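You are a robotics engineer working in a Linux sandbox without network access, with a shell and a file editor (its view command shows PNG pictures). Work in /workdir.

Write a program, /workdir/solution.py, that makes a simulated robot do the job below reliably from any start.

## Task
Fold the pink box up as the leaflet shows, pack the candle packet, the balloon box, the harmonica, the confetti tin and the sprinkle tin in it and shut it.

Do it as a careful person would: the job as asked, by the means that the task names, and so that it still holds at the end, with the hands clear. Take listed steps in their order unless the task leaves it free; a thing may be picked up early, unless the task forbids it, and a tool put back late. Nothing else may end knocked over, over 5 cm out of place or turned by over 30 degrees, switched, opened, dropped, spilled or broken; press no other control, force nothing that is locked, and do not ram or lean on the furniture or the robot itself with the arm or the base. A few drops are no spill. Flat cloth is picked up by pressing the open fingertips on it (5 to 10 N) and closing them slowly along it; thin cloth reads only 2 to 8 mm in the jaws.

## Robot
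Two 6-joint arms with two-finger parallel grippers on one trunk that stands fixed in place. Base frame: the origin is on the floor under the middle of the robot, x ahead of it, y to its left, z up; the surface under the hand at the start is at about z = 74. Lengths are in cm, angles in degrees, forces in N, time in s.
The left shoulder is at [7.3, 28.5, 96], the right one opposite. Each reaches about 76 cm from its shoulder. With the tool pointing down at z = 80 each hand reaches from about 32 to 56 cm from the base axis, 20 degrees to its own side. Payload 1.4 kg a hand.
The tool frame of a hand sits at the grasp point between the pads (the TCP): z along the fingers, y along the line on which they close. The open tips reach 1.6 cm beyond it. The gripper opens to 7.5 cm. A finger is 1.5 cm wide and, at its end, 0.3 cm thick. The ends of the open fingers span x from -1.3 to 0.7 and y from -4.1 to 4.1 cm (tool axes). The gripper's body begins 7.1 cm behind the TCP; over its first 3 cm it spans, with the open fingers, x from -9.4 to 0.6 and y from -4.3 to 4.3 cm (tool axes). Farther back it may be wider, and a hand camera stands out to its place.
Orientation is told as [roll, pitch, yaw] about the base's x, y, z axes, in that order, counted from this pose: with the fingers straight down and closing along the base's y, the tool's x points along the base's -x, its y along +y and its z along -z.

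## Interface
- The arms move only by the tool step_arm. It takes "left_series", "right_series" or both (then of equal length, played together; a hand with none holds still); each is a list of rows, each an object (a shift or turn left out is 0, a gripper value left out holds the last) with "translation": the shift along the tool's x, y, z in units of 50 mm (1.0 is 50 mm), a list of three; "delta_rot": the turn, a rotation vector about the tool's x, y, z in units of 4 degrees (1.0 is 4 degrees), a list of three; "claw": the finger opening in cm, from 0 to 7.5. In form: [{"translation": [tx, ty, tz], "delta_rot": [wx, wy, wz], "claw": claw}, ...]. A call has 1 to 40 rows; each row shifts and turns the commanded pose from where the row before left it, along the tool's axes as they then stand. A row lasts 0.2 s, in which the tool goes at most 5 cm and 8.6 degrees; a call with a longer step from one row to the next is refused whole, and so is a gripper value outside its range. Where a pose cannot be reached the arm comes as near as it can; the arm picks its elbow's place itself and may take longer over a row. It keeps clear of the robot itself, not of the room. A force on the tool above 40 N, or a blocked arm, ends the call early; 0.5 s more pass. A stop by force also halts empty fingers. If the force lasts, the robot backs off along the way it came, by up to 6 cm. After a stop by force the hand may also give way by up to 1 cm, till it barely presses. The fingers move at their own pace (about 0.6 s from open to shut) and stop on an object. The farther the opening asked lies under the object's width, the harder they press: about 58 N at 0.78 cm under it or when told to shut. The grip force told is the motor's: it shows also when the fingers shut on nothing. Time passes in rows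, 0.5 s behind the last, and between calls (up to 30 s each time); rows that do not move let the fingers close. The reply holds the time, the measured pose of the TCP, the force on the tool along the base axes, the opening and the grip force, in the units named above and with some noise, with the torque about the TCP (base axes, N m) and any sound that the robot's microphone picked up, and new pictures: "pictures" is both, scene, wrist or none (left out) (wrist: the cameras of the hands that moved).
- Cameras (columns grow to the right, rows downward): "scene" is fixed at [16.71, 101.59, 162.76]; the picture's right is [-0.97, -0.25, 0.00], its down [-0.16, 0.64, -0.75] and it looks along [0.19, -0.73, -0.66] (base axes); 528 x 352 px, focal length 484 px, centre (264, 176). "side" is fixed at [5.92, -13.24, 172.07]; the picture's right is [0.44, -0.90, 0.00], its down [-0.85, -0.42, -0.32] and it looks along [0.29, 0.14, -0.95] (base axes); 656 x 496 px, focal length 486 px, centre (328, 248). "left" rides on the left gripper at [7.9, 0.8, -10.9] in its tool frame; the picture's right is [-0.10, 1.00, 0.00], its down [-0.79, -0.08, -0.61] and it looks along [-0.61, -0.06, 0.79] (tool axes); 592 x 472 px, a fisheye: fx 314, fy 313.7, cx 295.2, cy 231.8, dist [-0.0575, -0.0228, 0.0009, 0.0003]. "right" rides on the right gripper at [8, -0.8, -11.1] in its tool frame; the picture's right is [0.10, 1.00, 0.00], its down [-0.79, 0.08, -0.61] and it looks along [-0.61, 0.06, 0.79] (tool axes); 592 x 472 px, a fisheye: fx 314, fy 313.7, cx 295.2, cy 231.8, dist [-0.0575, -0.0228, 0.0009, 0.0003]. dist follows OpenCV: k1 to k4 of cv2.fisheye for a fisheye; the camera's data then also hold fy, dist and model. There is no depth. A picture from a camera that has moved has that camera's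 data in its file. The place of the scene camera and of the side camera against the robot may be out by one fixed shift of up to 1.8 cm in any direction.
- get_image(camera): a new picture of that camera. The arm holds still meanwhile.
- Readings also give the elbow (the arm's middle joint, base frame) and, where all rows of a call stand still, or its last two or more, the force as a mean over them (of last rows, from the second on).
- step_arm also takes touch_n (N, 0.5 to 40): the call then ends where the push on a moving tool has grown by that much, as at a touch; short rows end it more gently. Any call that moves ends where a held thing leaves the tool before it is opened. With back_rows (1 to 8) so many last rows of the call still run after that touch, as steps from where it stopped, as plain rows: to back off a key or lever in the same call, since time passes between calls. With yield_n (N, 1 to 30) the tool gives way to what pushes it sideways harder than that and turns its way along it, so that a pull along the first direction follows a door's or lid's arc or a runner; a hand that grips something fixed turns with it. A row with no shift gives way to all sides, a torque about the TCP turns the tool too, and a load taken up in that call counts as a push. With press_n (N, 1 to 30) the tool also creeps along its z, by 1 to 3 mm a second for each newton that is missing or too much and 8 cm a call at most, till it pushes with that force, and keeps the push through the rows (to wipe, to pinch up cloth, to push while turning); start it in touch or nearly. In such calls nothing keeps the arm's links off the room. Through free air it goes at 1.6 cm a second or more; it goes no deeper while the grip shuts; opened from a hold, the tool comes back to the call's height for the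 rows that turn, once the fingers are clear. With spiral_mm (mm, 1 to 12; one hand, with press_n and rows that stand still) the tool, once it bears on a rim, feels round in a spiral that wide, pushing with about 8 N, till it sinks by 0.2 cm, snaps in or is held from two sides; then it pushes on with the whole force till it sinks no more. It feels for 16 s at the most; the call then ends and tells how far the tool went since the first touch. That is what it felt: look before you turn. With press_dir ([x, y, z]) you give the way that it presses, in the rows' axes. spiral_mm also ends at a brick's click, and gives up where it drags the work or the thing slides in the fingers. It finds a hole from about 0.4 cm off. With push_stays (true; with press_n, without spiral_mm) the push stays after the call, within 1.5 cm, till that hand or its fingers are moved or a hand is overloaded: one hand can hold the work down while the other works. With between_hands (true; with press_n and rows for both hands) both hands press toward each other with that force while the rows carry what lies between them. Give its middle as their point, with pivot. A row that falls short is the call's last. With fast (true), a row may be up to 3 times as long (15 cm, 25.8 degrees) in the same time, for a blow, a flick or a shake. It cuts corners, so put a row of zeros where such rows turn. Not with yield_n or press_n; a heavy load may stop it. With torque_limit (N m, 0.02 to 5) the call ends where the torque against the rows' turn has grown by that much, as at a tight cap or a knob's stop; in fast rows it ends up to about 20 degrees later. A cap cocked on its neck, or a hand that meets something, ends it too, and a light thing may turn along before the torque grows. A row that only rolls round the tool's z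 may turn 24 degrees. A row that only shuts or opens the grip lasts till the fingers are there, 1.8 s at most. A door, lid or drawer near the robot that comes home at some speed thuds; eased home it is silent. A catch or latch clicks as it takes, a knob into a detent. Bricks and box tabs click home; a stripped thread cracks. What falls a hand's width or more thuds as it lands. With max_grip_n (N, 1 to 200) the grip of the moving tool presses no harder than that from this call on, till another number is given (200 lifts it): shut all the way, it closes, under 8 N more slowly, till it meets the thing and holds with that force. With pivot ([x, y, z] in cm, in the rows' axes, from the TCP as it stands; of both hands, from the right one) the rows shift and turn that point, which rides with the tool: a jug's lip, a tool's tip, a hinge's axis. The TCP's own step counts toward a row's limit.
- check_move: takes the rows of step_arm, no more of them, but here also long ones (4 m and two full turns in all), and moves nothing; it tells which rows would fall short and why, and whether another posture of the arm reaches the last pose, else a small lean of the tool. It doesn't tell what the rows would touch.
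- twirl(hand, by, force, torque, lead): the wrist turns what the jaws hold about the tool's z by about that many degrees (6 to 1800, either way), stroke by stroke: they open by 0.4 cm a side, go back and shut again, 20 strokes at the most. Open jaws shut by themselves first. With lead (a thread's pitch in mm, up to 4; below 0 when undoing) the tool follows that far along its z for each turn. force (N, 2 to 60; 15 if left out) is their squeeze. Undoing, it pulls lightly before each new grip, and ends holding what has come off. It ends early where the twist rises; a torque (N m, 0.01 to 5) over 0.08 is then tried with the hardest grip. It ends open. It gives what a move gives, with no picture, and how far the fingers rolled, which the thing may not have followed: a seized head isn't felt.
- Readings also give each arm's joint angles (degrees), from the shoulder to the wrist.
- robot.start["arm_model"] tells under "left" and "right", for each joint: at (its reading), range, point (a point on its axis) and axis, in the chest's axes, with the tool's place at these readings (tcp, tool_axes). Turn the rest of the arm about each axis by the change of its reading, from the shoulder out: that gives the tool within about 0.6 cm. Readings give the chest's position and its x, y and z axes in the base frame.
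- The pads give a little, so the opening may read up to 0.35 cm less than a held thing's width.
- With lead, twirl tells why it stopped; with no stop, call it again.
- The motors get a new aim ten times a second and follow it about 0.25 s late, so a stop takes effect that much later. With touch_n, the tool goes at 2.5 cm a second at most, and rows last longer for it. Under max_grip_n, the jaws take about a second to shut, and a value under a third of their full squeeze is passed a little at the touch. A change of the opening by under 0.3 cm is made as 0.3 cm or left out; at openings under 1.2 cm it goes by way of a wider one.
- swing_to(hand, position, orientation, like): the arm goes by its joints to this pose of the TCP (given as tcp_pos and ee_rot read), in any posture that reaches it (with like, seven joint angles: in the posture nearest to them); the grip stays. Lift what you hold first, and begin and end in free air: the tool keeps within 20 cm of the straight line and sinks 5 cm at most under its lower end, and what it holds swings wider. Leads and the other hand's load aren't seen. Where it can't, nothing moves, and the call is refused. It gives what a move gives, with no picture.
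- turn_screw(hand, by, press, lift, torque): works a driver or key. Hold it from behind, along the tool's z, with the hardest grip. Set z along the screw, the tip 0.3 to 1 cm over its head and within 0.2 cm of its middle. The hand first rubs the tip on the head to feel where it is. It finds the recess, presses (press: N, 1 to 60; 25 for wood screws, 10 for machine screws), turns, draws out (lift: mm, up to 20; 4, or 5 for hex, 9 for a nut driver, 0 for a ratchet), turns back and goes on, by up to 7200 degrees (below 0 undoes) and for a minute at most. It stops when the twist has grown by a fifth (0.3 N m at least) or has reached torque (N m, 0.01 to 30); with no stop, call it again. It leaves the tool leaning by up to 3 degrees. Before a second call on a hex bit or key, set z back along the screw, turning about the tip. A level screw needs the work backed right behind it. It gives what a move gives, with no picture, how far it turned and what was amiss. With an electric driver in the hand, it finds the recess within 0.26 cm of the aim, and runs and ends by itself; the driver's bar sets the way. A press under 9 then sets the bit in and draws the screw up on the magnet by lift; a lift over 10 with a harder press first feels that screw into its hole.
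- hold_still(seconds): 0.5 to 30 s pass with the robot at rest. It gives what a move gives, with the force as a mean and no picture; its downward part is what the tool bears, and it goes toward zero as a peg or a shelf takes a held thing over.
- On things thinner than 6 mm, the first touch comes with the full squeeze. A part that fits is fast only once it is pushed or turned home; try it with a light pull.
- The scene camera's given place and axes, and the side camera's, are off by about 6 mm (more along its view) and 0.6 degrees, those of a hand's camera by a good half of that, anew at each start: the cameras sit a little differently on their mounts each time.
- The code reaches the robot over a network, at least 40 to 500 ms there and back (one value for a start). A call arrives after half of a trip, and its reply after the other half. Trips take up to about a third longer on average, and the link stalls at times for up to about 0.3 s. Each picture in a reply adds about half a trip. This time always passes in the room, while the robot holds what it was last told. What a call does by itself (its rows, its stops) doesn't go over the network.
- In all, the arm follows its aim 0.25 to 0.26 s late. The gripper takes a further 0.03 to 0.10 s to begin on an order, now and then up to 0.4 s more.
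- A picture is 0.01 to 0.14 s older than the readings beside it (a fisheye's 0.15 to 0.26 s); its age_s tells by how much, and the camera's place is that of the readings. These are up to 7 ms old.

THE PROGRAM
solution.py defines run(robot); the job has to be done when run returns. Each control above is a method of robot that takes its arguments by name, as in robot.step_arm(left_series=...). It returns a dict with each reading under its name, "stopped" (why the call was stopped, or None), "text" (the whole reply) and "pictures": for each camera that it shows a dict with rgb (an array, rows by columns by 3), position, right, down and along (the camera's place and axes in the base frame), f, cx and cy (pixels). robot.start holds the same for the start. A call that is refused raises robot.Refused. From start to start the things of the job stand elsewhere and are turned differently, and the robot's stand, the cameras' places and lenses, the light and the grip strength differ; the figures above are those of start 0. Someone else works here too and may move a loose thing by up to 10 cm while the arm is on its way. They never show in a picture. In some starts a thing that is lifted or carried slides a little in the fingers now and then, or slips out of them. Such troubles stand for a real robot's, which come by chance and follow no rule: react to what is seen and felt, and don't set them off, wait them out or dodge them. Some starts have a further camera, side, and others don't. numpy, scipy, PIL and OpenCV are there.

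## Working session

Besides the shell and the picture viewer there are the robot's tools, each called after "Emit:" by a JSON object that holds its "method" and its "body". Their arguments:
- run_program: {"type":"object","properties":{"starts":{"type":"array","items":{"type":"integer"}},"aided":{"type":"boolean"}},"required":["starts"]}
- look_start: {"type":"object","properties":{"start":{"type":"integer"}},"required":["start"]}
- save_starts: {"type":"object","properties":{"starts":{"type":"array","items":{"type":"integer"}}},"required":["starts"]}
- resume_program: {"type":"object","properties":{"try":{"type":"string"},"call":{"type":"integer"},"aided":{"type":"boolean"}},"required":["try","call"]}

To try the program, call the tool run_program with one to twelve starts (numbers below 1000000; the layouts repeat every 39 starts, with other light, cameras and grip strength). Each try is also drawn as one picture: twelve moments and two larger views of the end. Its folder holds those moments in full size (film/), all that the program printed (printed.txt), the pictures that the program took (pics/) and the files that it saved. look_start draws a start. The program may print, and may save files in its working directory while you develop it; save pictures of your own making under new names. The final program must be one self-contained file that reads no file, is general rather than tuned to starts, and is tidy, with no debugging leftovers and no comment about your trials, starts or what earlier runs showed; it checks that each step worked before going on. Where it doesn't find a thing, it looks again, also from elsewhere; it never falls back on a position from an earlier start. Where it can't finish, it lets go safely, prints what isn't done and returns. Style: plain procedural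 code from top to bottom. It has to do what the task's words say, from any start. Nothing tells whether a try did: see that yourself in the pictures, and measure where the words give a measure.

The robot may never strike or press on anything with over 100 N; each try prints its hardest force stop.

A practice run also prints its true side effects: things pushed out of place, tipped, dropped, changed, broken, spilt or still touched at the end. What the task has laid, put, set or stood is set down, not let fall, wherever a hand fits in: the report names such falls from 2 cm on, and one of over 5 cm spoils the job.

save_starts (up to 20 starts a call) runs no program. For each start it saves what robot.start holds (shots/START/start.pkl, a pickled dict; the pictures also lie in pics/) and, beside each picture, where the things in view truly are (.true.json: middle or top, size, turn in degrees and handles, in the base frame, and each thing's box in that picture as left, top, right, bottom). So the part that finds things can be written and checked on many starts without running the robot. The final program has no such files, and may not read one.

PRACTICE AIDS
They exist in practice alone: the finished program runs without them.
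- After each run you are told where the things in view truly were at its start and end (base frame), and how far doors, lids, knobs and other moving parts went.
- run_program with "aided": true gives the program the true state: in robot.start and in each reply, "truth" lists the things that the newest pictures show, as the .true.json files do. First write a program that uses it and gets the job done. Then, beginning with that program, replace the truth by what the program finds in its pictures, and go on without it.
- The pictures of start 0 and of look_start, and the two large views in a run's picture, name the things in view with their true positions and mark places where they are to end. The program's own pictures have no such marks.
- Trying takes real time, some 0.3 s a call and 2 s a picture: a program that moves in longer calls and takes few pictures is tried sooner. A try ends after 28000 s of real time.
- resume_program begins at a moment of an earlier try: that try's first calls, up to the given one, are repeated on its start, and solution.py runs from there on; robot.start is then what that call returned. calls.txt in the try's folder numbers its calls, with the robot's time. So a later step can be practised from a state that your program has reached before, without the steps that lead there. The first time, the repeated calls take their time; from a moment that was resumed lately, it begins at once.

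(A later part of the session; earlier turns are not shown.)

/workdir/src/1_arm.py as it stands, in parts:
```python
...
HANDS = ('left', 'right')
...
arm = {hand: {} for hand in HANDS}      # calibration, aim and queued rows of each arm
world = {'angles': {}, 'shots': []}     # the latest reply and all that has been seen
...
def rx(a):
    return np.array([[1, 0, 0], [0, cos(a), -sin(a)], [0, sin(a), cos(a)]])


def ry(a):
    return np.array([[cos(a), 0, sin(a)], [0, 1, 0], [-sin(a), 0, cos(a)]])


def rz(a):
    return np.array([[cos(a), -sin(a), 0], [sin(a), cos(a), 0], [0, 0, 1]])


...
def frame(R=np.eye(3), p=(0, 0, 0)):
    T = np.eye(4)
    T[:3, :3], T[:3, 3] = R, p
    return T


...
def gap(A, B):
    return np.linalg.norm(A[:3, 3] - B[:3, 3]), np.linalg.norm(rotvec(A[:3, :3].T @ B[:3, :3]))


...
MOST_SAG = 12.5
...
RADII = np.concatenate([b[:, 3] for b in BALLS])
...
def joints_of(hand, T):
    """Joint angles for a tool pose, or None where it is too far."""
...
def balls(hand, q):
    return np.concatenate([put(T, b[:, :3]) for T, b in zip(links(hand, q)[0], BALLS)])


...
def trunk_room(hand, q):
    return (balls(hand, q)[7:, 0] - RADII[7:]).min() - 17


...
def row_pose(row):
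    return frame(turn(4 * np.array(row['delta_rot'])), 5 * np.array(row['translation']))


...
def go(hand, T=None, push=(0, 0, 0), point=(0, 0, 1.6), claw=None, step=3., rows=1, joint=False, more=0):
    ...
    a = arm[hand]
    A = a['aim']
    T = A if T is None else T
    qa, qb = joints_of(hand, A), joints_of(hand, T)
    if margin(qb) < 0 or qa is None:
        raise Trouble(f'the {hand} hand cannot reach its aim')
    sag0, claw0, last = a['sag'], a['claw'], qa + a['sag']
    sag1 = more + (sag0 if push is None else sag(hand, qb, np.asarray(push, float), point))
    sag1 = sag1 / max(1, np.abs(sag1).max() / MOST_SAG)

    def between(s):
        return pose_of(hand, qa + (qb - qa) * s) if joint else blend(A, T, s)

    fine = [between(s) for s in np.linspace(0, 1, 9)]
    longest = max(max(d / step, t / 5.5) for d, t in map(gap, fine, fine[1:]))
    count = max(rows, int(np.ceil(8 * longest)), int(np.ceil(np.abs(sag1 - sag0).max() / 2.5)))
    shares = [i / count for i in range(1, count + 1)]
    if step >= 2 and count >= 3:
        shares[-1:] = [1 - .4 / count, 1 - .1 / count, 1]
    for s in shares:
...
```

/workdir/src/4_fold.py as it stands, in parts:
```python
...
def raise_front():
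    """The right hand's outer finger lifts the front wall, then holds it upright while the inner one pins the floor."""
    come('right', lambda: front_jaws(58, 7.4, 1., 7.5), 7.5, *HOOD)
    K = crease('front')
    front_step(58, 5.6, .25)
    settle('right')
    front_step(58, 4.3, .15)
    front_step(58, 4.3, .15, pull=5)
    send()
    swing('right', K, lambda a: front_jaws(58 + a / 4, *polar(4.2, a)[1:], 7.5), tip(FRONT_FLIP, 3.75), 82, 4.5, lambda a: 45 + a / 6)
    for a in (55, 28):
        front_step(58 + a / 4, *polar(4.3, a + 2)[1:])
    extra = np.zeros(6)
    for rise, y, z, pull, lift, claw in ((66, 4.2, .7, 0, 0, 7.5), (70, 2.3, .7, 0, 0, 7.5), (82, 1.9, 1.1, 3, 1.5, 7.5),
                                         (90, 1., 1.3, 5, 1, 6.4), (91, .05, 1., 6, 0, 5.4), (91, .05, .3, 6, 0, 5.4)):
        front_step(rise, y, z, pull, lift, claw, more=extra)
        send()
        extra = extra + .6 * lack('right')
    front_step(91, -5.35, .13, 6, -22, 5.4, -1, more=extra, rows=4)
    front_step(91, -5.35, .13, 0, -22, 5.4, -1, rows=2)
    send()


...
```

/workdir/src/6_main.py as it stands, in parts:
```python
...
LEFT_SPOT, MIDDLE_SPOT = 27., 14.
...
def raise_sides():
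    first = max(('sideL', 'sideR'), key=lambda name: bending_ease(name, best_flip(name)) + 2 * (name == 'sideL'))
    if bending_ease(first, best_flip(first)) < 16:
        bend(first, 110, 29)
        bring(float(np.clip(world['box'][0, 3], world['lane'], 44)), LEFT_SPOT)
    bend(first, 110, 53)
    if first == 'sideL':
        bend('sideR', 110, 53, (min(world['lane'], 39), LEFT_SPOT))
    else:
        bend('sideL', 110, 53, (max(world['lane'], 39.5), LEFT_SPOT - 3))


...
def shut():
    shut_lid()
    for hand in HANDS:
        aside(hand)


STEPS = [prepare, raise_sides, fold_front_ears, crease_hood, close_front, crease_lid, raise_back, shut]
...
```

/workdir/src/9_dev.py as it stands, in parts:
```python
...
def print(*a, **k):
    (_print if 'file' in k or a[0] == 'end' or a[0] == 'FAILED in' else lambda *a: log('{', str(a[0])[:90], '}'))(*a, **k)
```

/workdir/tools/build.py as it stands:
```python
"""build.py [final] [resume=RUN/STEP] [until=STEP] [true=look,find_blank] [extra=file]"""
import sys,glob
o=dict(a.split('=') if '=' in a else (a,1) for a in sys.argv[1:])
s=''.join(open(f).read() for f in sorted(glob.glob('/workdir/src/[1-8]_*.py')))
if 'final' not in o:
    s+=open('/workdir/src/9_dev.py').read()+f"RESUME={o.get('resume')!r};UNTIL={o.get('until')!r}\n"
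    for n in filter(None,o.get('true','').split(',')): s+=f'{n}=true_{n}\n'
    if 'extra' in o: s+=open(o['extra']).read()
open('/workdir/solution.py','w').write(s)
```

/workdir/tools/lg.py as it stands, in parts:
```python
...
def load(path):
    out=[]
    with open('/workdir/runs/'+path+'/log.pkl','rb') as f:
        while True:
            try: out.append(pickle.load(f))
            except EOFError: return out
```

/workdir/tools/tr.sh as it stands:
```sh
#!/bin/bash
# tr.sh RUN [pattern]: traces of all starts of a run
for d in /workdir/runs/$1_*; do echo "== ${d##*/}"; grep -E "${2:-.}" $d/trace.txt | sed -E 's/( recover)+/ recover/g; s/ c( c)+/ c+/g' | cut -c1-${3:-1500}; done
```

Emit:
{"method": "run_program", "body": {"starts": [0,23,32], "aided": true}}

```text
start 0: the program ran to its end; ended at 549 s after 203 calls; force stops 0; side effects: none; picture: runs/096_start0/film.png
truly, at the start (base frame, cm): pink box middle [39.1, 12.3, 74.1], turned -16.0 degrees; candle packet middle [27.5, -11.7, 74.8], turned 117.0 degrees; pink box inside top [39.1, 12.4, 74.3], turned -16.0 degrees; balloon box middle [37.3, -28.3, 74.9], turned -47.0 degrees; harmonica middle [35.4, -16.1, 74.8], turned -105.0 degrees; confetti tin middle [50.6, -19.9, 74.8], turned 65.0 degrees; sprinkle tin middle [29.3, -25.9, 74.9], turned -146.0 degrees; pink box left front ear middle [25.5, 7.0, 74.1], turned to 0.0 degrees (shut 90.0, open 0.0); pink box inner wall middle [35.5, -0.4, 74.1], turned to 0.0 degrees (shut 90.0, open 0.0); pink box wall top middle [36.1, 1.8, 74.1], turned to -0.0 degrees (shut 90.0, open 0.0); pink box front wall middle [36.7, 4.0, 74.1], turned to -0.0 degrees (shut 90.0, open 0.0); pink box left side middle [27.9, 15.4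, 74.1], turned to 0.0 degrees (shut 90.0, open 0.0); pink box right front ear middle [47.9, 0.7, 74.1], turned to 0.0 degrees (shut 90.0, open 0.0); pink box left back ear middle [30.2, 23.6, 74.1], turned to 0.0 degrees (shut 90.0, open 0.0); pink box back wall middle [41.4, 20.6, 74.1], turned to -0.0 degrees (shut 90.0, open 0.0); pink box right side middle [50.2, 9.2, 74.1], turned to 0.0 degrees (shut 90.0, open 0.0)
truly, at the end (base frame, cm): pink box middle [39.4, 18.9, 74.2], turned 1.0 degrees; candle packet middle [27.5, -11.7, 74.8], turned 117.0 degrees; pink box inside top [39.4, 19.1, 74.3], turned 1.0 degrees; balloon box middle [37.3, -28.3, 74.9], turned -47.0 degrees; harmonica middle [35.4, -16.1, 74.8], turned -105.0 degrees; confetti tin middle [50.6, -19.9, 74.8], turned 65.0 degrees; sprinkle tin middle [29.3, -25.9, 74.9], turned -146.0 degrees; pink box inner wall middle [39.5, 10.0, 79.7], turned to 3.9 degrees (shut 90.0, open 0.0); pink box wall top middle [39.5, 9.7, 77.5], turned to 45.1 degrees (shut 90.0, open 0.0); pink box front wall middle [39.5, 11.0, 75.6], turned to 49.0 degrees (shut 90.0, open 0.0); pink box left front ear middle [30.6, 11.3, 76.9], turned to 62.2 degrees (shut 90.0, open 0.0); pink box right front ear middle [48.3, 11.7, 76.9], turned to 63.0 degrees (shut 90.0, open 0.0); pink box back wall middle [39.2, 27.6, 74.2], turned to -0.0 degrees (shut 90.0, open 0.0); pink box left side middle [28.6, 18.7, 75.8], turned to 56.8 degrees (shut 90.0, open 0.0); pink box left back ear middle [28.5, 27.3, 75.8], turned to 0.0 degrees (shut 90.0, open 0.0); pink box right side middle [50.0, 19.2, 75.8], turned to 58.2 degrees (shut 90.0, open 0.0)
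truly, parts that move: pink box left front ear turns from 90 (shut) to 0 (open) degrees: 0 at the start, 0 to 117.8 on the way, 62.2 at the end; pink box inner wall turns from 90 (shut) to 0 (open) degrees: 0 at the start, -0.3 to 5.7 on the way, 3.9 at the end; pink box wall top turns from 90 (shut) to 0 (open) degrees: -0 at the start, -0 to 59 on the way, 45.1 at the end; pink box front wall turns from 90 (shut) to 0 (open) degrees: -0 at the start, -0.1 to 91.3 on the way, 49 at the end; pink box left side turns from 90 (shut) to 0 (open) degrees: 0 at the start, 0 to 89.3 on the way, 56.8 at the end; pink box right front ear turns from 90 (shut) to 0 (open) degrees: 0 at the start, 0 to 104.2 on the way, 63 at the end; pink box left back ear turns from 90 (shut) to 0 (open) degrees: 0 at the start, 0 to 0 on the way, 0 at the end; pink box back wall turns from 90 (shut) to 0 (open) degrees: -0 at the start, -0.1 to -0 on the way, -0 at the end
FAILED in close_front 199 locking the front wall

start 23: the program ran to its end; ended at 367 s after 216 calls; force stops 0; side effects: none; picture: runs/096_start23/film.png
truly, at the start (base frame, cm): pink box middle [33.2, 10.0, 74.1], turned -7.0 degrees; candle packet middle [20.9, -24.7, 74.8], turned 101.0 degrees; pink box inside top [33.2, 10.2, 74.3], turned -7.0 degrees; balloon box middle [46.6, -20.2, 74.9], turned -77.0 degrees; harmonica middle [38.8, -23.8, 74.8], turned -105.0 degrees; confetti tin middle [36.5, -13.9, 74.8], turned -20.0 degrees; sprinkle tin middle [28.9, -16.5, 74.9], turned -125.0 degrees; pink box front wall middle [32.2, 1.5, 74.1], turned to -0.0 degrees (shut 90.0, open 0.0); pink box wall top middle [31.9, -0.8, 74.1], turned to -0.0 degrees (shut 90.0, open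 0.0); pink box inner wall middle [31.6, -3.0, 74.1], turned to 0.0 degrees (shut 90.0, open 0.0); pink box left front ear middle [20.6, 2.7, 74.1], turned to 0.0 degrees (shut 90.0, open 0.0); pink box left side middle [21.7, 11.4, 74.1], turned to 0.0 degrees (shut 90.0, open 0.0); pink box right front ear middle [43.7, -0.1, 74.1], turned to 0.0 degrees (shut 90.0, open 0.0); pink box back wall middle [34.3, 18.6, 74.1], turned to -0.0 degrees (shut 90.0, open 0.0); pink box left back ear middle [22.7, 19.9, 74.1], turned to 0.0 degrees (shut 90.0, open 0.0); pink box right side middle [44.7, 8.6, 74.1], turned to 0.0 degrees (shut 90.0, open 0.0)
truly, at the end (base frame, cm): pink box middle [37.0, 24.3, 74.2], turned 0.0 degrees; candle packet middle [20.9, -24.7, 74.8], turned 101.0 degrees; pink box inside top [37.0, 24.5, 74.3], turned 0.0 degrees; balloon box middle [46.6, -20.2, 74.9], turned -77.0 degrees; harmonica middle [38.8, -23.8, 74.8], turned -105.0 degrees; confetti tin middle [36.5, -13.9, 74.8], turned -20.0 degrees; sprinkle tin middle [28.9, -16.5, 74.9], turned -125.0 degrees; pink box left side middle [25.4, 24.3, 74.2], turned to 0.2 degrees (shut 90.0, open 0.0); pink box left front ear middle [25.5, 15.5, 74.2], turned to 0.1 degrees (shut 90.0, open 0.0); pink box left back ear middle [25.4, 32.8, 74.2], turned to 0.1 degrees (shut 90.0, open 0.0); pink box front wall middle [37.1, 15.7, 74.2], turned to 0.0 degrees (shut 90.0, open 0.0); pink box back wall middle [37.0, 32.9, 74.2], turned to 0.0 degrees (shut 90.0, open 0.0); pink box wall top middle [37.1, 13.4, 74.2], turned to -0.0 degrees (shut 90.0, open 0.0); pink box left lid wing middle [26.4, 41.3, 74.2], turned to 0.0 degrees (shut 90.0, open 0.0); pink box inner wall middle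 [37.1, 11.2, 74.2], turned to -0.0 degrees (shut 90.0, open 0.0); pink box lid middle [37.0, 41.0, 74.2], turned to -0.0 degrees (shut 90.0, open 0.0)
truly, parts that move: pink box front wall turns from 90 (shut) to 0 (open) degrees: -0 at the start, -0 to 0.1 on the way, 0 at the end; pink box wall top turns from 90 (shut) to 0 (open) degrees: -0 at the start, -0 to -0 on the way, -0 at the end; pink box inner wall turns from 90 (shut) to 0 (open) degrees: 0 at the start, 0 to 0 on the way, -0 at the end; pink box left front ear turns from 90 (shut) to 0 (open) degrees: 0 at the start, 0 to 0.1 on the way, 0.1 at the end; pink box left side turns from 90 (shut) to 0 (open) degrees: 0 at the start, 0 to 0.2 on the way, 0.2 at the end; pink box right front ear turns from 90 (shut) to 0 (open) degrees: 0 at the start, 0 to 0 on the way, 0 at the end; pink box back wall turns from 90 (shut) to 0 (open) degrees: -0 at the start, -0 to 0.1 on the way, 0 at the end; pink box left back ear turns from 90 (shut) to 0 (open) degrees: 0 at the start, 0 to 0.1 on the way, 0.1 at the end
FAILED in raise_sides 213 folding the sideL

start 32: the program ran to its end; ended at 546 s after 200 calls; force stops 0; side effects: none; picture: runs/096_start32/film.png
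truly, at the start (base frame, cm): pink box middle [44.0, 9.8, 74.1], turned 15.0 degrees; candle packet middle [54.3, -30.5, 74.8], turned 23.0 degrees; pink box inside top [44.0, 9.9, 74.3], turned 15.0 degrees; balloon box middle [54.0, -11.6, 74.9], turned -99.0 degrees; harmonica middle [36.4, -12.3, 74.8], turned 165.0 degrees; confetti tin middle [40.0, -21.0, 74.8], turned 108.0 degrees; sprinkle tin middle [51.5, -20.6, 74.9], turned 158.0 degrees; pink box left side middle [32.8, 6.7, 74.1], turned to 0.0 degrees (shut 90.0, open 0.0); pink box left back ear middle [30.6, 14.9, 74.1], turned to 0.0 degrees (shut 90.0, open 0.0); pink box left front ear middle [35.1, -1.7, 74.1], turned to 0.0 degrees (shut 90.0, open 0.0); pink box back wall middle [41.7, 18.1, 74.1], turned to -0.0 degrees (shut 90.0, open 0.0); pink box left lid wing middle [29.3, 23.3, 74.1], turned to 0.0 degrees (shut 90.0, open 0.0); pink box front wall middle [46.3, 1.4, 74.1], turned to -0.0 degrees (shut 90.0, open 0.0); pink box lid middle [39.6, 25.9, 74.1], turned to -0.0 degrees (shut 90.0, open 0.0); pink box wall top middle [46.9, -0.8, 74.1], turned to -0.0 degrees (shut 90.0, open 0.0); pink box inner wall middle [47.5, -2.9, 74.1], turned to 0.0 degrees (shut 90.0, open 0.0)
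truly, at the end (base frame, cm): pink box middle [41.0, 16.0, 74.2], turned 0.0 degrees; candle packet middle [54.3, -30.5, 74.8], turned 23.0 degrees; pink box inside top [41.0, 16.2, 74.3], turned 0.0 degrees; balloon box middle [54.0, -11.6, 74.9], turned -99.0 degrees; harmonica middle [36.4, -12.3, 74.8], turned 165.0 degrees; confetti tin middle [40.0, -21.0, 74.8], turned 108.0 degrees; sprinkle tin middle [51.5, -20.6, 74.9], turned 158.0 degrees; pink box inner wall middle [41.0, 7.3, 79.7], turned to 1.4 degrees (shut 90.0, open 0.0); pink box wall top middle [41.0, 6.9, 77.4], turned to 50.0 degrees (shut 90.0, open 0.0); pink box front wall middle [41.0, 8.1, 75.6], turned to 49.0 degrees (shut 90.0, open 0.0); pink box left front ear middle [31.9, 8.6, 77.0], turned to 62.9 degrees (shut 90.0, open 0.0); pink box right front ear middle [50.0, 8.7, 77.0], turned to 62.8 degrees (shut 90.0, open 0.0); pink box back wall middle [40.9, 24.7, 74.2], turned to -0.0 degrees (shut 90.0, open 0.0); pink box left side middle [30.2, 16.0, 75.7], turned to 53.3 degrees (shut 90.0, open 0.0); pink box left back ear middle [30.1, 24.5, 75.7], turned to 0.0 degrees (shut 90.0, open 0.0); pink box right side middle [51.8, 16.1, 75.8], turned to 54.6 degrees (shut 90.0, open 0.0)
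truly, parts that move: pink box left side turns from 90 (shut) to 0 (open) degrees: 0 at the start, 0 to 88.1 on the way, 53.3 at the end; pink box left back ear turns from 90 (shut) to 0 (open) degrees: 0 at the start, 0 to 0 on the way, 0 at the end; pink box left front ear turns from 90 (shut) to 0 (open) degrees: 0 at the start, 0 to 111.6 on the way, 62.9 at the end; pink box back wall turns from 90 (shut) to 0 (open) degrees: -0 at the start, -0.1 to -0 on the way, -0 at the end; pink box left lid wing turns from 90 (shut) to 0 (open) degrees: 0 at the start, 0 to 0 on the way, 0 at the end; pink box front wall turns from 90 (shut) to 0 (open) degrees: -0 at the start, -0.1 to 91 on the way, 49 at the end; pink box lid turns from 90 (shut) to 0 (open) degrees: -0 at the start, -0 to 0.1 on the way, 0 at the end; pink box wall top turns from 90 (shut) to 0 (open) degrees: -0 at the start, -0 to 65 on the way, 50 at the end
FAILED in close_front 196 locking the front wall
```

```bash
cd /workdir && tools/tr.sh 096 "HOOD|CLOSE|FAILED" 1300 | sed -E 's/ @[-0-9,\/]+\]/]/g'; grep RAISE runs/096_start23/trace.txt | cut -c1-700; grep -o "{[^}]*}" runs/096_start0/trace.txt runs/096_start32/trace.txt
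```

```text
== 096_start0
CREASE_HOOD 118: carry(sideL) [120 sL=60] [123 sL=60] [125 fr=0 top=-0 in=-0] [127 fr=0 top=-0 in=-0] prise(hood) [136 fr=-0 top=5 in=-0] stroke(hood) >58 [139 fr=0 top=16 in=1] stroke(hood) >75 [142 fr=0 top=24 in=3] stroke(hood) >86 [145 fr=-0 top=32 in=3] stroke(hood) >100 [148 fr=0 top=45 in=4] 
CLOSE_FRONT 149: carry(sideL) [151 sL=60] [154 sL=60] c+ anchor [176 fr=0 top? in?] raise_front [179 fr=0 top=44 in=4] swing(right) >89 <STOP 195 stopped in row 8 (right hand): the arm was blocked (hand on something > { locking the front wall: stopped in row 8 (right hand): the arm was blocked (hand on someth } recover 
FAILED locking the front wall ['                                                                                 ~~~~^^', "    insist('locking the front wall', lambda: angle('inner') > 80 and angle('top') > 85, lock_front, tries=1)", '  File "solution.py", line 478, in insist'] recover 
== 096_start23
FAILED folding the sideL ['    ~~~~^^^^^^^^^^^^^^^^^^^^^^^^^^^^^^^^^^^^^^^^^^^^^^^^^^^^^^^^^^^^^', "    insist(f'folding the {name}', done, action, tries=14)", '  File "solution.py", line 478, in insist'] recover 
== 096_start32
CREASE_HOOD 112: [114 fr=0 top=-0 in=-0] [116 fr=0 top=-0 in=-0] prise(hood) [122 fr=-0 top=5 in=-1] prise(hood) [131 fr=-0 top=5 in=-1] stroke(hood) >58 [134 fr=0 top=16 in=-1] stroke(hood) >71 [137 fr=-0 top=24 in=-0] stroke(hood) >81 [140 fr=-0 top=32 in=0] stroke(hood) >96 [143 fr=-0 top=38 in=1] stroke(hood) >112 [146 fr=0 top=50 in=1] 
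CLOSE_FRONT 147: carry(sideL) [149 sL=54] [152 sL=56] c+ anchor [174 fr=0 top? in?] raise_front [177 fr=0 top=50 in=1] swing(right) >92 <STOP 192 stopped in row 8 (right hand): the arm was blocked (hand on something > { locking the front wall: stopped in row 8 (right hand): the arm was blocked (hand on someth } recover 
FAILED locking the front wall ['                                                                                 ~~~~^^', "    insist('locking the front wall', lambda: angle('inner') > 80 and angle('top') > 85, lock_front, tries=1)", '  File "solution.py", line 478, in insist'] recover 
RAISE_SIDES 27: [29 sR=0 @33,10/-7] [31 sR=0 @33,10/-7] prise(sideR) [38 sR=4 @33,10/-7] prise(sideR) [47 sR=11 @33,10/-7] stroke(sideR) >50 [50 sR=19 @33,10/-7] stroke(sideR) >80 [53 sR=38 @31,11/-9] stroke(sideR) >110 [56 sR=55 @30,11/-9] carry(sideR) [58 sR=55 @30,11/-9] [61 sR=55 @38,24/2] [63 sL=0 @38,24/2] [65 sL=0 @38,24/2] prise(sideL) { folding the sideL: row 7 (row 7: the arm would meet the robot's body; short by 0.8 cm and  } recover [72 sL=0 @38,24/2] [74 sL=0 @38,24/2] prise(sideL) { folding the sideL: row 7 (row 7: the arm would meet the robot's body; short by 1.0 cm and  } recover [84 sL=0 @38,24/2] [86 sL=0 @38,24/2] prise(sideL) { folding the sideL: row 7 (row 7: the arm wou
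runs/096_start0/trace.txt:{ locking the front wall: stopped in row 8 (right hand): the arm was blocked (hand on someth }
runs/096_start32/trace.txt:{ locking the front wall: stopped in row 8 (right hand): the arm was blocked (hand on someth }
```

```bash
cd /workdir && cat tools/lg.py && cat > tools/sol.py <<'E'
"""import the current sources as a module (no dev part)"""
import glob,types,numpy as np
M=types.ModuleType('sol');exec(compile(''.join(open(f).read() for f in sorted(glob.glob('/workdir/src/[1-8]_*.py'))),'sol','exec'),M.__dict__)
np.set_printoptions(precision=1,suppress=True,linewidth=200,legacy='1.25')
E
python - <<'E'
import sys;sys.path.insert(0,'tools')
from lg import load
from sol import *
L=load('096_start23')
calls=[e for e in L if e[0]=='call']
for e in calls:
    if e[1] in (66,67,68):
        print(e[1],e[2],{k:(len(v) if 'series' in k else v) for k,v in e[3].items()})
        print(e[4]['text'][:900])
E
```

```text
import pickle
def load(path):
    out=[]
    with open('/workdir/runs/'+path+'/log.pkl','rb') as f:
        while True:
            try: out.append(pickle.load(f))
            except EOFError: return out
66 step_arm {'left_series': 3}
time_s: 168.5
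left_tcp_pos: [26.6, 23.67, 76.67]
left_ee_rot: [-2.5, 2.3, 95.6]
left_contact_force: [0.1, 0.1, 0.9]
left_moment: [0.01, 0.02, -0.02]
left_grip_width: 5.55
left_grasp_force: 0.0
left_joint angles: [3.9, 8.9, 0.0, 153.8, 14.5, 88.1, 99.6]
left_elbow: [12.09, 29.6, 122.09]
right_tcp_pos: [33.45, -37.7, 91.81]
right_ee_rot: [1.4, -4.6, -14.7]
right_contact_force: [-0.4, -0.3, -0.5]
right_moment: [0.01, 0.0, -0.01]
right_grip_width: 7.5
right_grasp_force: 0.1
right_joint angles: [-16.3, 9.7, 0.0, 107.7, 58.1, 88.5, -1.6]
right_elbow: [12.2, -31.79, 122.0]
left joints allow a turn about the tool's z of: [220.0, -10.0]
chest position: [-0.02, -0.0, 96.02]
chest axes: [[1.0, 0.0, 0.0], [0.0, 1.0, 0.0], [0.0, 0.0, 1.0]]
67 step_arm {'left_series': 9}
time_s: 170.6
left_tcp_pos: [25.99, 23.88, 75.67]
left_ee_rot: [-1.1, 1.5, 95.5]
left_contact_force: [2.4, 2.1, 18.9]
left_moment: [-0.03, 0.46, -0.1]
left_grip_width: 5.52
left_grasp_force: 0.1
left_joint angles: [4.0, 11.5, 0.0, 154.3, 12.9, 88.7, 99.6]
left_elbow: [13.29, 29.48, 121.92]
left hand out of reach, approached as far as the arm can: row 7 (row 7: the arm would meet the robot's body; short by 0.8 cm and 2.0 degrees)
right_tcp_pos: [33.45, -37.7, 91.81]
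right_ee_rot: [1.4, -4.6, -14.7]
right_contact_force: [-0.2, 0.4, 0.4]
right_moment: [0.01, -0.03, 0.01]
right_grip_width: 7.5
right_grasp_force: 0.1
right_joint angles: [-16.3, 9.7, 0.0, 107.7, 58.1, 88.5, -1.6]
right_elbow: [12.2, -31.79, 122.0]
left joints allow a turn about the tool's z of: [30.0, 0.0]
chest position: [-0.03, -0.01, 96.02]
chest axes: [[1.0, 0.0, 0.0001], [0.0, 1.0, 0.0001], [-0.0001, -0.0001, 1.0]]
68 step_arm {'left_series': 10, 'max_grip_n': 200}
time_s: 173.3
left_tcp_pos: [22.73, 24.36, 82.16]
left_ee_rot: [6.7, -2.3, 94.3]
left_contact_force: [0.0, 0.7, -0.6]
left_moment: [0.0, 0.0, -0.02]
left_grip_width: 7.02
left_grasp_force: 0.1
left_joint angles: [5.5, -4.3, 0.0, 147.9, 43.4, 91.1, 100.0]
left_elbow: [6.02, 30.0, 122.3]
right_tcp_pos: [33.45, -37.71, 91.81]
right_ee_rot: [1.4, -4.6, -14.7]
right_contact_force: [0.0, 0.0, -0.5]
right_moment: [0.02, 0.0, -0.01]
right_grip_width: 7.5
right_grasp_force: 0.3
right_joint angles: [-16.3, 9.7, 0.0, 107.7, 58.1, 88.5, -1.6]
right_elbow: [12.2, -31.79, 122.0]
left joints allow a turn about the tool's z of: [240.0, -10.0]
chest position: [-0.02, -0.0, 96.02]
chest axes: [[1.0, 0.0, 0.0], [0.0, 1.0, 0.0], [0.0, 0.0, 1.0]]
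```

```bash
cd /workdir && python - <<'E'
import sys;sys.path.insert(0,'tools')
from lg import load
from sol import *
import glob,os
def commands(run,h):
    cmd=None;out=[]
    for e in load(run):
        if e[0]!='call':continue
        if e[2]=='swing_to' and e[3]['hand']==h:
            r=e[3]['orientation'];cmd=M.frame(M.rz(r[2])@M.ry(r[1])@M.rx(r[0])@M.DOWN,e[3]['position'])
        if e[2]=='step_arm' and cmd is not None:
            bad=next((str(v) for k,v in e[4].items() if 'out of reach' in k and h in k),None)
            for i,row in enumerate(e[3].get(h+'_series',[])):
                cmd=cmd@M.row_pose(row);out.append((e[1],i+1,cmd,bad))
            if e[4]['stopped'] or bad: cmd=None
    return out
C=commands('096_start23','left')
for n,i,T,bad in C:
    if n==67:
        q=M.joints_of('left',T);b=M.balls('left',q);print(i,T[:3,3],q,(b[7:,0]-M.RADII[7:]).min(),(b[7:,0]-M.RADII[7:]).argmin())
for run in ['096_start0','096_start32','095_start0','095_start14','095_start32']:
    C=commands(run,'left');best=sorted(C,key=lambda c:-M.joints_of('left',c[2])[2])[0];q=M.joints_of('left',best[2]);b=M.balls('left',q);print(run,best[0],best[2][:3,3],q,(b[7:,0]-M.RADII[7:]).min(),best[3])
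    best=sorted(C,key=lambda c:c[2][0,3])[0];q=M.joints_of('left',best[2]);b=M.balls('left',q);print(run,best[0],best[2][:3,3],q,(b[7:,0]-M.RADII[7:]).min(),best[3])
E
grep -l "meet the robot" runs/*/printed.txt | head -20
```

```text
1 [26.3 23.7 75.9] [  4.2  10.8 154.3  12.6  88.4  99.9] 20.09596015890774 6
2 [26.3 23.7 75.5] [  4.2  12.2 154.6  11.   88.4  99.9] 20.086038941347507 6
3 [25.  24.  75.1] [  4.2  12.8 155.   12.8  89.2  99.5] 19.205933688768567 6
4 [24.  24.3 74.8] [  4.2  13.4 155.5  13.8  90.   99.1] 18.536555519651817 6
5 [23.  24.6 74.5] [  4.2  14.  155.9  14.8  90.8  98.8] 17.86096336744961 6
6 [21.9 24.9 74.3] [  4.2  14.5 156.4  15.8  91.6  98.8] 17.182041561320908 6
7 [20.9 25.2 74.1] [  4.2  15.1 156.8  16.8  92.4  98.7] 16.508854471894228 6
8 [19.9 25.5 73.9] [  4.2  15.7 157.2  17.9  93.2  98.7] 15.842339500854926 6
9 [19.9 25.5 73.9] [  4.2  15.7 157.2  17.9  93.2  98.7] 15.842339500854926 6
096_start0 95 [21.2 28.9 76.1] [-11.1   8.5 156.4  20.1  90.8  73.5] 16.936924021966973 None
096_start0 42 [20.3 20.7 73. ] [ 24.4  26.6 143.8  27.2  96.3  95.9] 17.66637347485279 None
096_start32 98 [24.4 27.1 76.3] [ -5.1   7.4 156.6  14.2  89.6  82.3] 19.028644022156136 None
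096_start32 98 [24.4 27.1 76.3] [ -5.1   7.4 156.6  14.2  89.6  82.3] 19.028644022156136 None
095_start0 94 [21.6 27.9 76.2] [ -9.    6.3 158.8  17.   89.3  76.8] 16.824993923889714 None
095_start0 44 [20.4 20.9 73.1] [ 23.7  26.5 143.9  27.2  96.3  96. ] 17.858233885053895 None
095_start14 118 [24.8 28.5 76.2] [ -8.4  10.6 152.7  17.4  90.3  76.2] 19.805327443346602 None
095_start14 118 [24.8 28.5 76.2] [ -8.4  10.6 152.7  17.4  90.3  76.2] 19.805327443346602 None
095_start32 100 [24.1 27.  76.4] [ -4.8   5.5 158.6  12.5  89.4  82.3] 18.513126255142357 None
095_start32 100 [24.1 27.2 80. ] [ -5.7  -5.5 155.7  26.4  89.3  82.1] 18.406297668002154 None
runs/011_start35/printed.txt
runs/030_start35/printed.txt
runs/080_start35/printed.txt
runs/085_start35/printed.txt
```

```bash
cd /workdir && cat > tools/calls.py <<'E'
"""calls.py RUN HAND FROM TO: per call reading, force, joint error of command"""
import sys;sys.path.insert(0,'/workdir/tools')
from lg import load
from sol import *
run,h,a,b=sys.argv[1],sys.argv[2],int(sys.argv[3]),int(sys.argv[4]);cmd=None
for e in load(run):
    if e[0]!='call':continue
    r=e[4]
    if e[2]=='swing_to' and e[3]['hand']==h:
        o=e[3]['orientation'];cmd=M.frame(M.rz(o[2])@M.ry(o[1])@M.rx(o[0])@M.DOWN,e[3]['position'])
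    rows=e[3].get(h+'_series',[]) if e[2]=='step_arm' else []
    for row in rows: cmd=None if cmd is None else cmd@M.row_pose(row)
    if a<=e[1]<=b and rows:
        q=np.delete(np.array(r[h+'_joint angles']),2);qc=None if cmd is None else M.joints_of(h,cmd)
        print(e[1],len(rows),np.array(r[h+'_tcp_pos']),'F',np.array(r[h+'_contact_force']).round(),'w',r[h+'_grip_width'],'g',round(r[h+'_grasp_force']),'dq',None if qc is None else qc-q,(r['stopped'] or '')[:40],r.get('heard') or '')
    if r.get('stopped'):
        o=r[h+'_ee_rot'];cmd=M.frame(M.rz(o[2])@M.ry(o[1])@M.rx(o[0])@M.DOWN,r[h+'_tcp_pos'])
E
python tools/calls.py 096_start0 right 180 196; python tools/calls.py 096_start32 right 186 193; sed -n 179,200p dev/fold.py
```

```text
180 9 [38.6  7.  78.3] F [-1. -1.  2.] w 7.5 g 0 dq [ 0.1  0.8 -0.7  0.2  0.3  0.2]  
181 2 [39.   7.  78.5] F [-1. -1.  1.] w 7.5 g 0 dq [-0.1  0.6 -0.3  0.1  0.3  0.3]  
182 2 [38.9  6.9 78.3] F [ 0.  1. -1.] w 7.5 g 0 dq [-0.1 -0.7  0.4  0.2  0.3  0.3]  
183 2 [38.9  6.9 78.3] F [ 0.  1. -1.] w 7.5 g 0 dq [-0.2 -1.   0.4  0.2  0.3  0.3]  
184 6 [38.7  8.6 78.7] F [ 0. -6. -0.] w 7.5 g 0 dq [ 1.6 -1.1 -1.5 -4.  -3.9  1.6]  
185 5 [38.8  8.8 78.9] F [ 0. -4. -3.] w 7.5 g 0 dq [ 1.2 -1.9 -1.5 -2.2 -1.5  0.3]  
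186 5 [38.7  9.6 79.9] F [ 1. -7. -3.] w 7.5 g 0 dq [ 2.2 -2.4 -2.4 -6.3 -4.3  1.8]  
187 5 [38.4 12.1 81.9] F [ 0. -6.  1.] w 7.5 g 0 dq [ 1.5  0.5 -1.4 -4.9 -4.   1.6]  
188 6 [38.3 13.6 81.3] F [ 0. -6.  6.] w 7.5 g 0 dq [ 1.6  2.2 -0.4 -2.1 -4.   2. ]  
189 12 [38.8  8.7 78.4] F [-0.  0.  1.] w 7.5 g 0 dq [-0.2  0.7  0.1 -0.1  0.4 -0.3]  
190 5 [38.3 11.  78.2] F [-0. -2.  0.] w 7.5 g 0 dq [ 0.3  0.9 -0.9  0.6  0.5  0.4]  
191 4 [38.2 12.5 78.5] F [-2. -5.  1.] w 7.5 g 0 dq [ 0.7  0.4 -1.3 -3.5 -1.1  0.2]  
192 3 [38.1 13.4 78.3] F [-2. -6.  1.] w 6.48 g 2 dq [ 1.   0.8 -1.3 -5.1 -2.   1.2]  
193 2 [38.3 13.3 77.9] F [-1. -7.  3.] w 5.42 g 3 dq [ 1.2  1.6 -1.3 -6.6 -3.8  1.4]  
194 3 [38.6 13.3 77. ] F [-1. -6.  5.] w 5.43 g 3 dq [ 0.8  1.5 -0.2 -7.1 -4.3  0.9]  
195 8 [38.8 13.2 76.5] F [1. 0. 1.] w 5.38 g 0 dq [ 0.1  7.9  4.8 11.3 -2.7 -1.8] stopped in row 8 (right hand): the arm w 
186 12 [40.2  5.  77.3] F [-1.  0.  1.] w 7.5 g 0 dq [-0.3  0.9  0.2 -0.5  0.3 -0.3]  
187 5 [40.1  7.3 77. ] F [-2. -2.  1.] w 7.5 g 0 dq [ 0.1  0.9 -0.7  0.2  0.2  0.2]  
188 4 [40.1  8.7 77.4] F [-3. -4.  1.] w 7.5 g 0 dq [ 0.6  0.6 -1.7 -3.2 -0.9  0.1]  
189 3 [40.1  9.5 77.2] F [-2. -6.  2.] w 6.4 g 2 dq [ 0.9  0.6 -0.9 -5.8 -1.7  0.9]  
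190 2 [40.2  9.3 76.8] F [-1. -6.  2.] w 5.45 g 3 dq [ 1.3  1.4 -1.6 -6.5 -2.6  1.5]  
191 3 [40.4  9.3 76.1] F [-2. -7.  2.] w 5.45 g 2 dq [ 1.1  1.7 -1.  -7.  -3.   1.3]  
192 8 [40.8  9.  75.7] F [1. 1. 1.] w 5.41 g 1 dq [-0.1  7.6  5.3 10.4 -3.6 -1.8] stopped in row 8 (right hand): the arm w 
def lift_front(h='right',x=0,N=22,f=-1,l=30):
    K=crease('front')@frame(p=[-x,0,0]);dz=.85*np.sin(np.radians(abs(l)));extra=np.zeros(6)
    def P(tag,e,y,z,F,w=7.5,side=1,gain=.6,**k):
        go(h,jaws(K,e,np.r_[0,y,z]+polar(dz,e),f,side*w/2,l),push=K[:3,:3]@[0,-F[0],F[1]],point=tip(f,side*w/2),claw=w,step=.6,more=extra,**k)
        if tag: send();extra[:]+=gain*lack(h);state(tag,*ROLL,h=h);print((K[:3,:3].T@miss(h))[1:],(K[:3,:3].T@S['now'][h+'_contact_force']).round(0)[1:])
    hop(h,jaws(K,58,np.r_[0,7.4,1.]+polar(dz,58),f,3.75,l),claw=7.5);P('',58,5.6,.25,(0,0));send(pictures='wrist');settle(h)
    P('',58,4.3,.15,(0,0));P('push',58,4.3,.15,(5,0),gain=0)
    swing(h,K,lambda a:jaws(K,58+a/4,polar(4.2,a)+polar(dz,58+a/4),f,3.75,l),tip(f,3.75),82,4.5,lambda a:45+a/6,ROLL)
    extra*=0
    for phi in(55,28): p=polar(4.3,phi+2);P('',58+phi/4,p[1],p[2],(0,0))
    P('back',66,4.2,.7,(0,0))
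    P('a',70,2.3,.7,(0,0))
    P('b',82,1.9,1.1,(3,1.5))
    P('c',90,1.,1.3,(5,1),6.4)
    P('d',91,.05,1.,(6,0),5.4)
    P('e',91,.05,.3,(6,0),5.4)
    P('',91,-5.35,.13,(6,-N),5.4,-1,rows=4);extra*=0;P('hold',91,-5.35,.13,(0,-N),5.4,-1,rows=2)
    return K,f,l
def stand_side(n,y=2.5,h='left',fl=None,z=1.5):
    K=crease(n)@frame(p=[y if n=='sideL' else -y,0,0])
    f,l=fl or pick(h,lambda f,l:[jaws(K,90,[0,0,z],f,0,l) for z in(1.3,8)],(0,15,30,45,-15,-30,-45));print(f,l)
    J=lambda y,z:jaws(K,90,[0,y,z],f,0,l)
```

```bash
cd /workdir && cat > tools/blocked.py <<'E'
import sys,glob,os;sys.path.insert(0,'/workdir/tools')
from lg import load
from sol import *
out=[]
for run in sorted(os.path.basename(d) for p in sys.argv[1:] for d in glob.glob(f'/workdir/runs/{p}_*')):
    cmd={}
    for e in load(run):
        if e[0]!='call':continue
        r=e[4]
        if e[2]=='swing_to':
            o=e[3]['orientation'];cmd[e[3]['hand']]=M.frame(M.rz(o[2])@M.ry(o[1])@M.rx(o[0])@M.DOWN,e[3]['position'])
        if e[2]!='step_arm':continue
        why=r['stopped'] or ''
        for h in list(cmd):
            rows=e[3].get(h+'_series',[])
            for row in rows: cmd[h]=cmd[h]@M.row_pose(row)
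            o=r[h+'_ee_rot'];T=M.frame(M.rz(o[2])@M.ry(o[1])@M.rx(o[0])@M.DOWN,r[h+'_tcp_pos'])
            if rows and(not why or 'blocked' in why and h in why):
                d,a=M.gap(cmd[h],T);z=0
                for row in rows[::-1]:
                    if any(row['translation']) or any(row['delta_rot']):break
                    z+=1
                if d>7 or why: out.append((round(d,1),round(a,1),run,e[1],h,len(rows),z,round(np.linalg.norm(r[h+'_contact_force'])),why[8:50]))
            if why: cmd[h]=T
out.sort(reverse=True)
for o in out[:25]:print(*o)
print('by angle');out.sort(key=lambda o:-o[1])
for o in out[:10]:print(*o)
E
python tools/blocked.py 095 096
```

```text
14.1 24.8 096_start0 195 right 8 1 1 in row 8 (right hand): the arm was blocked
13.6 24.2 096_start32 192 right 8 1 2 in row 8 (right hand): the arm was blocked
9.7 18.4 095_start14 52 left 11 1 24 
9.7 18.4 095_start14 49 left 11 1 24 
9.7 18.1 095_start14 55 left 11 1 25 
9.4 17.7 095_start14 37 left 9 1 25 
9.3 17.5 095_start14 44 left 9 1 25 
9.2 18.6 096_start0 177 left 12 1 29 
9.2 17.7 096_start32 175 left 12 1 23 
8.7 7.2 095_start14 87 left 9 1 27 
8.7 6.7 095_start14 81 left 9 1 28 
8.6 16.7 095_start14 68 left 11 1 24 
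8.6 15.9 095_start14 38 left 6 4 24 
8.6 7.3 096_start32 67 left 9 1 27 
8.6 7.2 096_start32 75 left 9 1 27 
8.5 15.8 095_start14 45 left 6 4 24 
8.5 7.0 095_start32 68 left 9 1 26 
8.4 16.4 095_start14 65 left 11 1 23 
8.4 7.0 095_start32 74 left 9 1 26 
8.4 6.6 095_start0 71 left 9 1 31 
8.3 6.8 096_start0 72 left 9 1 30 
8.0 13.5 096_start23 160 left 10 1 2 in row 2 (left hand): the arm was blocked 
8.0 6.3 095_start14 100 left 11 1 28 
7.9 16.2 095_start0 49 left 11 1 28 
7.9 16.0 096_start0 47 left 11 1 29 
by angle
14.1 24.8 096_start0 195 right 8 1 1 in row 8 (right hand): the arm was blocked
13.6 24.2 096_start32 192 right 8 1 2 in row 8 (right hand): the arm was blocked
9.2 18.6 096_start0 177 left 12 1 29 
9.7 18.4 095_start14 52 left 11 1 24 
9.7 18.4 095_start14 49 left 11 1 24 
9.7 18.1 095_start14 55 left 11 1 25 
9.4 17.7 095_start14 37 left 9 1 25 
9.2 17.7 096_start32 175 left 12 1 23 
9.3 17.5 095_start14 44 left 9 1 25 
8.6 16.7 095_start14 68 left 11 1 24 
```

```bash
cd /workdir && python - <<'E'
p='src/1_arm.py';s=open(p).read()
s=s.replace("""    sag1 = sag1 / max(1, np.abs(sag1).max() / MOST_SAG)
""","""    sag1 = sag1 / max(1, np.abs(sag1).max() / MOST_SAG)
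    while trunk_room(hand, qb + sag1) < .1 < trunk_room(hand, qb):
        sag1 = .93 * sag1
""")
s=s.replace("""    for hand in HANDS:
        arm[hand]['rows'] = []
    for _ in range(12):
""","""    for hand in queue:
        arm[hand]['rows'] = []
        if gap(arm[hand]['command'], arm[hand]['aim'])[0] > 11:
            rest = 0        # an arm that stands still so far from its command counts as blocked
    for _ in range(12):
""")
open(p,'w').write(s)
p='src/6_main.py';s=open(p).read()
s=s.replace("(max(world['lane'], 39.5), LEFT_SPOT - 3)","(max(world['lane'], 40), LEFT_SPOT - 3)")
open(p,'w').write(s)
E
python tools/build.py true=look,find_blank resume=096_start32/crease_hood; cat runs/096_start32/trace.txt | grep -o "CLOSE_FRONT [0-9]*"; sed -n 145,149p runs/096_start32/calls.txt | cut -c1-100
```

```text
CLOSE_FRONT 147
145 400.2 s step_arm
146 400.6 s get_image
147 402.6 s step_arm
148 407.5 s step_arm
149 407.8 s get_image
```

Emit:
{"method": "resume_program", "body": {"try": "096_start32", "call": 147, "aided": true}}

```text
start 32: the program ran to its end; ended at 547 s after 54 calls; force stops 0; side effects: none; picture: runs/097_start32/film.png
truly, at the start (base frame, cm): pink box middle [44.0, 9.8, 74.1], turned 15.0 degrees; candle packet middle [54.3, -30.5, 74.8], turned 23.0 degrees; pink box inside top [44.0, 9.9, 74.3], turned 15.0 degrees; balloon box middle [54.0, -11.6, 74.9], turned -99.0 degrees; harmonica middle [36.4, -12.3, 74.8], turned 165.0 degrees; confetti tin middle [40.0, -21.0, 74.8], turned 108.0 degrees; sprinkle tin middle [51.5, -20.6, 74.9], turned 158.0 degrees; pink box left side middle [32.8, 6.7, 74.1], turned to 0.0 degrees (shut 90.0, open 0.0); pink box left back ear middle [30.6, 14.9, 74.1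], turned to 0.0 degrees (shut 90.0, open 0.0); pink box left front ear middle [35.1, -1.7, 74.1], turned to 0.0 degrees (shut 90.0, open 0.0); pink box back wall middle [41.7, 18.1, 74.1], turned to -0.0 degrees (shut 90.0, open 0.0); pink box left lid wing middle [29.3, 23.3, 74.1], turned to 0.0 degrees (shut 90.0, open 0.0); pink box front wall middle [46.3, 1.4, 74.1], turned to -0.0 degrees (shut 90.0, open 0.0); pink box lid middle [39.6, 25.9, 74.1], turned to -0.0 degrees (shut 90.0, open 0.0); pink box wall top middle [46.9, -0.8, 74.1], turned to -0.0 degrees (shut 90.0, open 0.0); pink box inner wall middle [47.5, -2.9, 74.1], turned to 0.0 degrees (shut 90.0, open 0.0)
truly, at the end (base frame, cm): pink box middle [40.8, 15.3, 74.2], turned -1.0 degrees; candle packet middle [54.3, -30.5, 74.8], turned 23.0 degrees; pink box inside top [40.8, 15.4, 74.3], turned -1.0 degrees; balloon box middle [54.0, -11.6, 74.9], turned -99.0 degrees; harmonica middle [36.4, -12.3, 74.8], turned 165.0 degrees; confetti tin middle [40.0, -21.0, 74.8], turned 108.0 degrees; sprinkle tin middle [51.5, -20.6, 74.9], turned 158.0 degrees; pink box inner wall middle [40.7, 6.5, 79.7], turned to 1.3 degrees (shut 90.0, open 0.0); pink box wall top middle [40.7, 6.1, 77.4], turned to 50.0 degrees (shut 90.0, open 0.0); pink box front wall middle [40.7, 7.3, 75.6], turned to 49.0 degrees (shut 90.0, open 0.0); pink box left front ear middle [31.7, 7.9, 77.0], turned to 62.9 degrees (shut 90.0, open 0.0); pink box right front ear middle [49.8, 7.7, 77.0], turned to 62.8 degrees (shut 90.0, open 0.0); pink box back wall middle [40.9, 23.9, 74.2], turned to 0.0 degrees (shut 90.0, open 0.0); pink box left side middle [30.0, 15.4, 75.7], turned to 53.5 degrees (shut 90.0, open 0.0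); pink box left back ear middle [30.1, 23.9, 75.7], turned to 0.0 degrees (shut 90.0, open 0.0); pink box right side middle [51.6, 15.2, 75.8], turned to 54.8 degrees (shut 90.0, open 0.0)
truly, parts that move: pink box left side turns from 90 (shut) to 0 (open) degrees: 0 at the start, 0 to 88.1 on the way, 53.5 at the end; pink box left back ear turns from 90 (shut) to 0 (open) degrees: 0 at the start, 0 to 0 on the way, 0 at the end; pink box left front ear turns from 90 (shut) to 0 (open) degrees: 0 at the start, 0 to 111.6 on the way, 62.9 at the end; pink box back wall turns from 90 (shut) to 0 (open) degrees: -0 at the start, -0.1 to -0 on the way, 0 at the end; pink box left lid wing turns from 90 (shut) to 0 (open) degrees: 0 at the start, 0 to 0 on the way, 0 at the end; pink box front wall turns from 90 (shut) to 0 (open) degrees: -0 at the start, -0.1 to 91.2 on the way, 49 at the end; pink box lid turns from 90 (shut) to 0 (open) degrees: -0 at the start, -0 to -0 on the way, -0 at the end; pink box wall top turns from 90 (shut) to 0 (open) degrees: -0 at the start, -0 to 65 on the way, 50 at the end
FAILED in close_front 197 locking the front wall
```

```bash
cd /workdir && tools/tr.sh 097 "CLOSE" 1300 | sed -E 's/ @[-0-9,\/]+\]/]/g'; sed -i 's/^for e in load(run):/import pickle,glob\nfor e in load(run):/' tools/calls.py; python tools/calls.py 097_start32 right 186 197;  python tools/calls.py 097_start32 left 186 197; python - <<'E'
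import sys;sys.path.insert(0,'/workdir/tools')
from lg import load
for e in load('097_start32'):
    if e[0]=='call' and e[4].get('stopped'): print(e[1],{k:len(v) if 'series' in k else v for k,v in e[3].items()},e[4]['stopped'])
E
```

```text
== 097_start32
CLOSE_FRONT 147: carry(sideL) [149 sL=54] [152 sL=56] c+ anchor [174 fr=0 top? in?] raise_front [177 fr=0 top=50 in=1] swing(right) >92 <STOP 193 stopped in row 7 (right hand): the arm was blocked (hand on something > { locking the front wall: stopped in row 7 (right hand): the arm was blocked (hand on someth } recover 
186 6 [39.6  9.6 80.3] F [-2. -5.  4.] w 7.5 g 0 dq None  
187 12 [39.9  4.4 77. ] F [-0. -0.  1.] w 7.5 g 0 dq None  
188 5 [39.8  6.9 77.1] F [-0. -1. -1.] w 7.5 g 0 dq None  
189 4 [39.8  8.2 77.4] F [-1. -5. -0.] w 7.5 g 0 dq None  
190 3 [39.9  9.  77.2] F [-2. -6.  2.] w 6.47 g 2 dq None  
191 2 [40.   8.8 76.9] F [-2. -7.  2.] w 5.42 g 3 dq None  
192 3 [40.1  8.8 76.2] F [-1. -6.  4.] w 5.43 g 3 dq None  
193 7 [40.5  8.5 75.7] F [1. 0. 2.] w 5.38 g 1 dq None stopped in row 7 (right hand): the arm w 
196 10 [40.1  7.9 82.8] F [-0.  0. -1.] w 6.88 g 0 dq [ 0.1 -2.5  0.9 -2.  -0.3  0.1]  
194 10 [39.5 18.6 83.6] F [ 2.  1. -1.] w 1.5 g 0 dq [-0.3 -1.2 -0.8 -0.2 -1.2  0. ]  
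193 {'right_series': 7} stopped in row 7 (right hand): the arm was blocked (hand on something outside); the commanded pose is now the measured one
```

```bash
cd /workdir && python - <<'E'
p='src/1_arm.py';s=open(p).read()
s=s.replace("""    for hand in queue:
        arm[hand]['rows'] = []
        if gap(arm[hand]['command'], arm[hand]['aim'])[0] > 11:
            rest = 0        # an arm that stands still so far from its command counts as blocked
""","""    for hand in queue:
        arm[hand]['rows'] = []
""")
open(p,'w').write(s)
p='src/4_fold.py';s=open(p).read()
s=s.replace(".13, 6, -22, 5.4",".13, 6, -17, 5.4").replace(".13, 0, -22, 5.4",".13, 0, -17, 5.4")
open(p,'w').write(s)
E
python tools/build.py true=look,find_blank resume=096_start32/crease_hood
```

```text
(no output)
```

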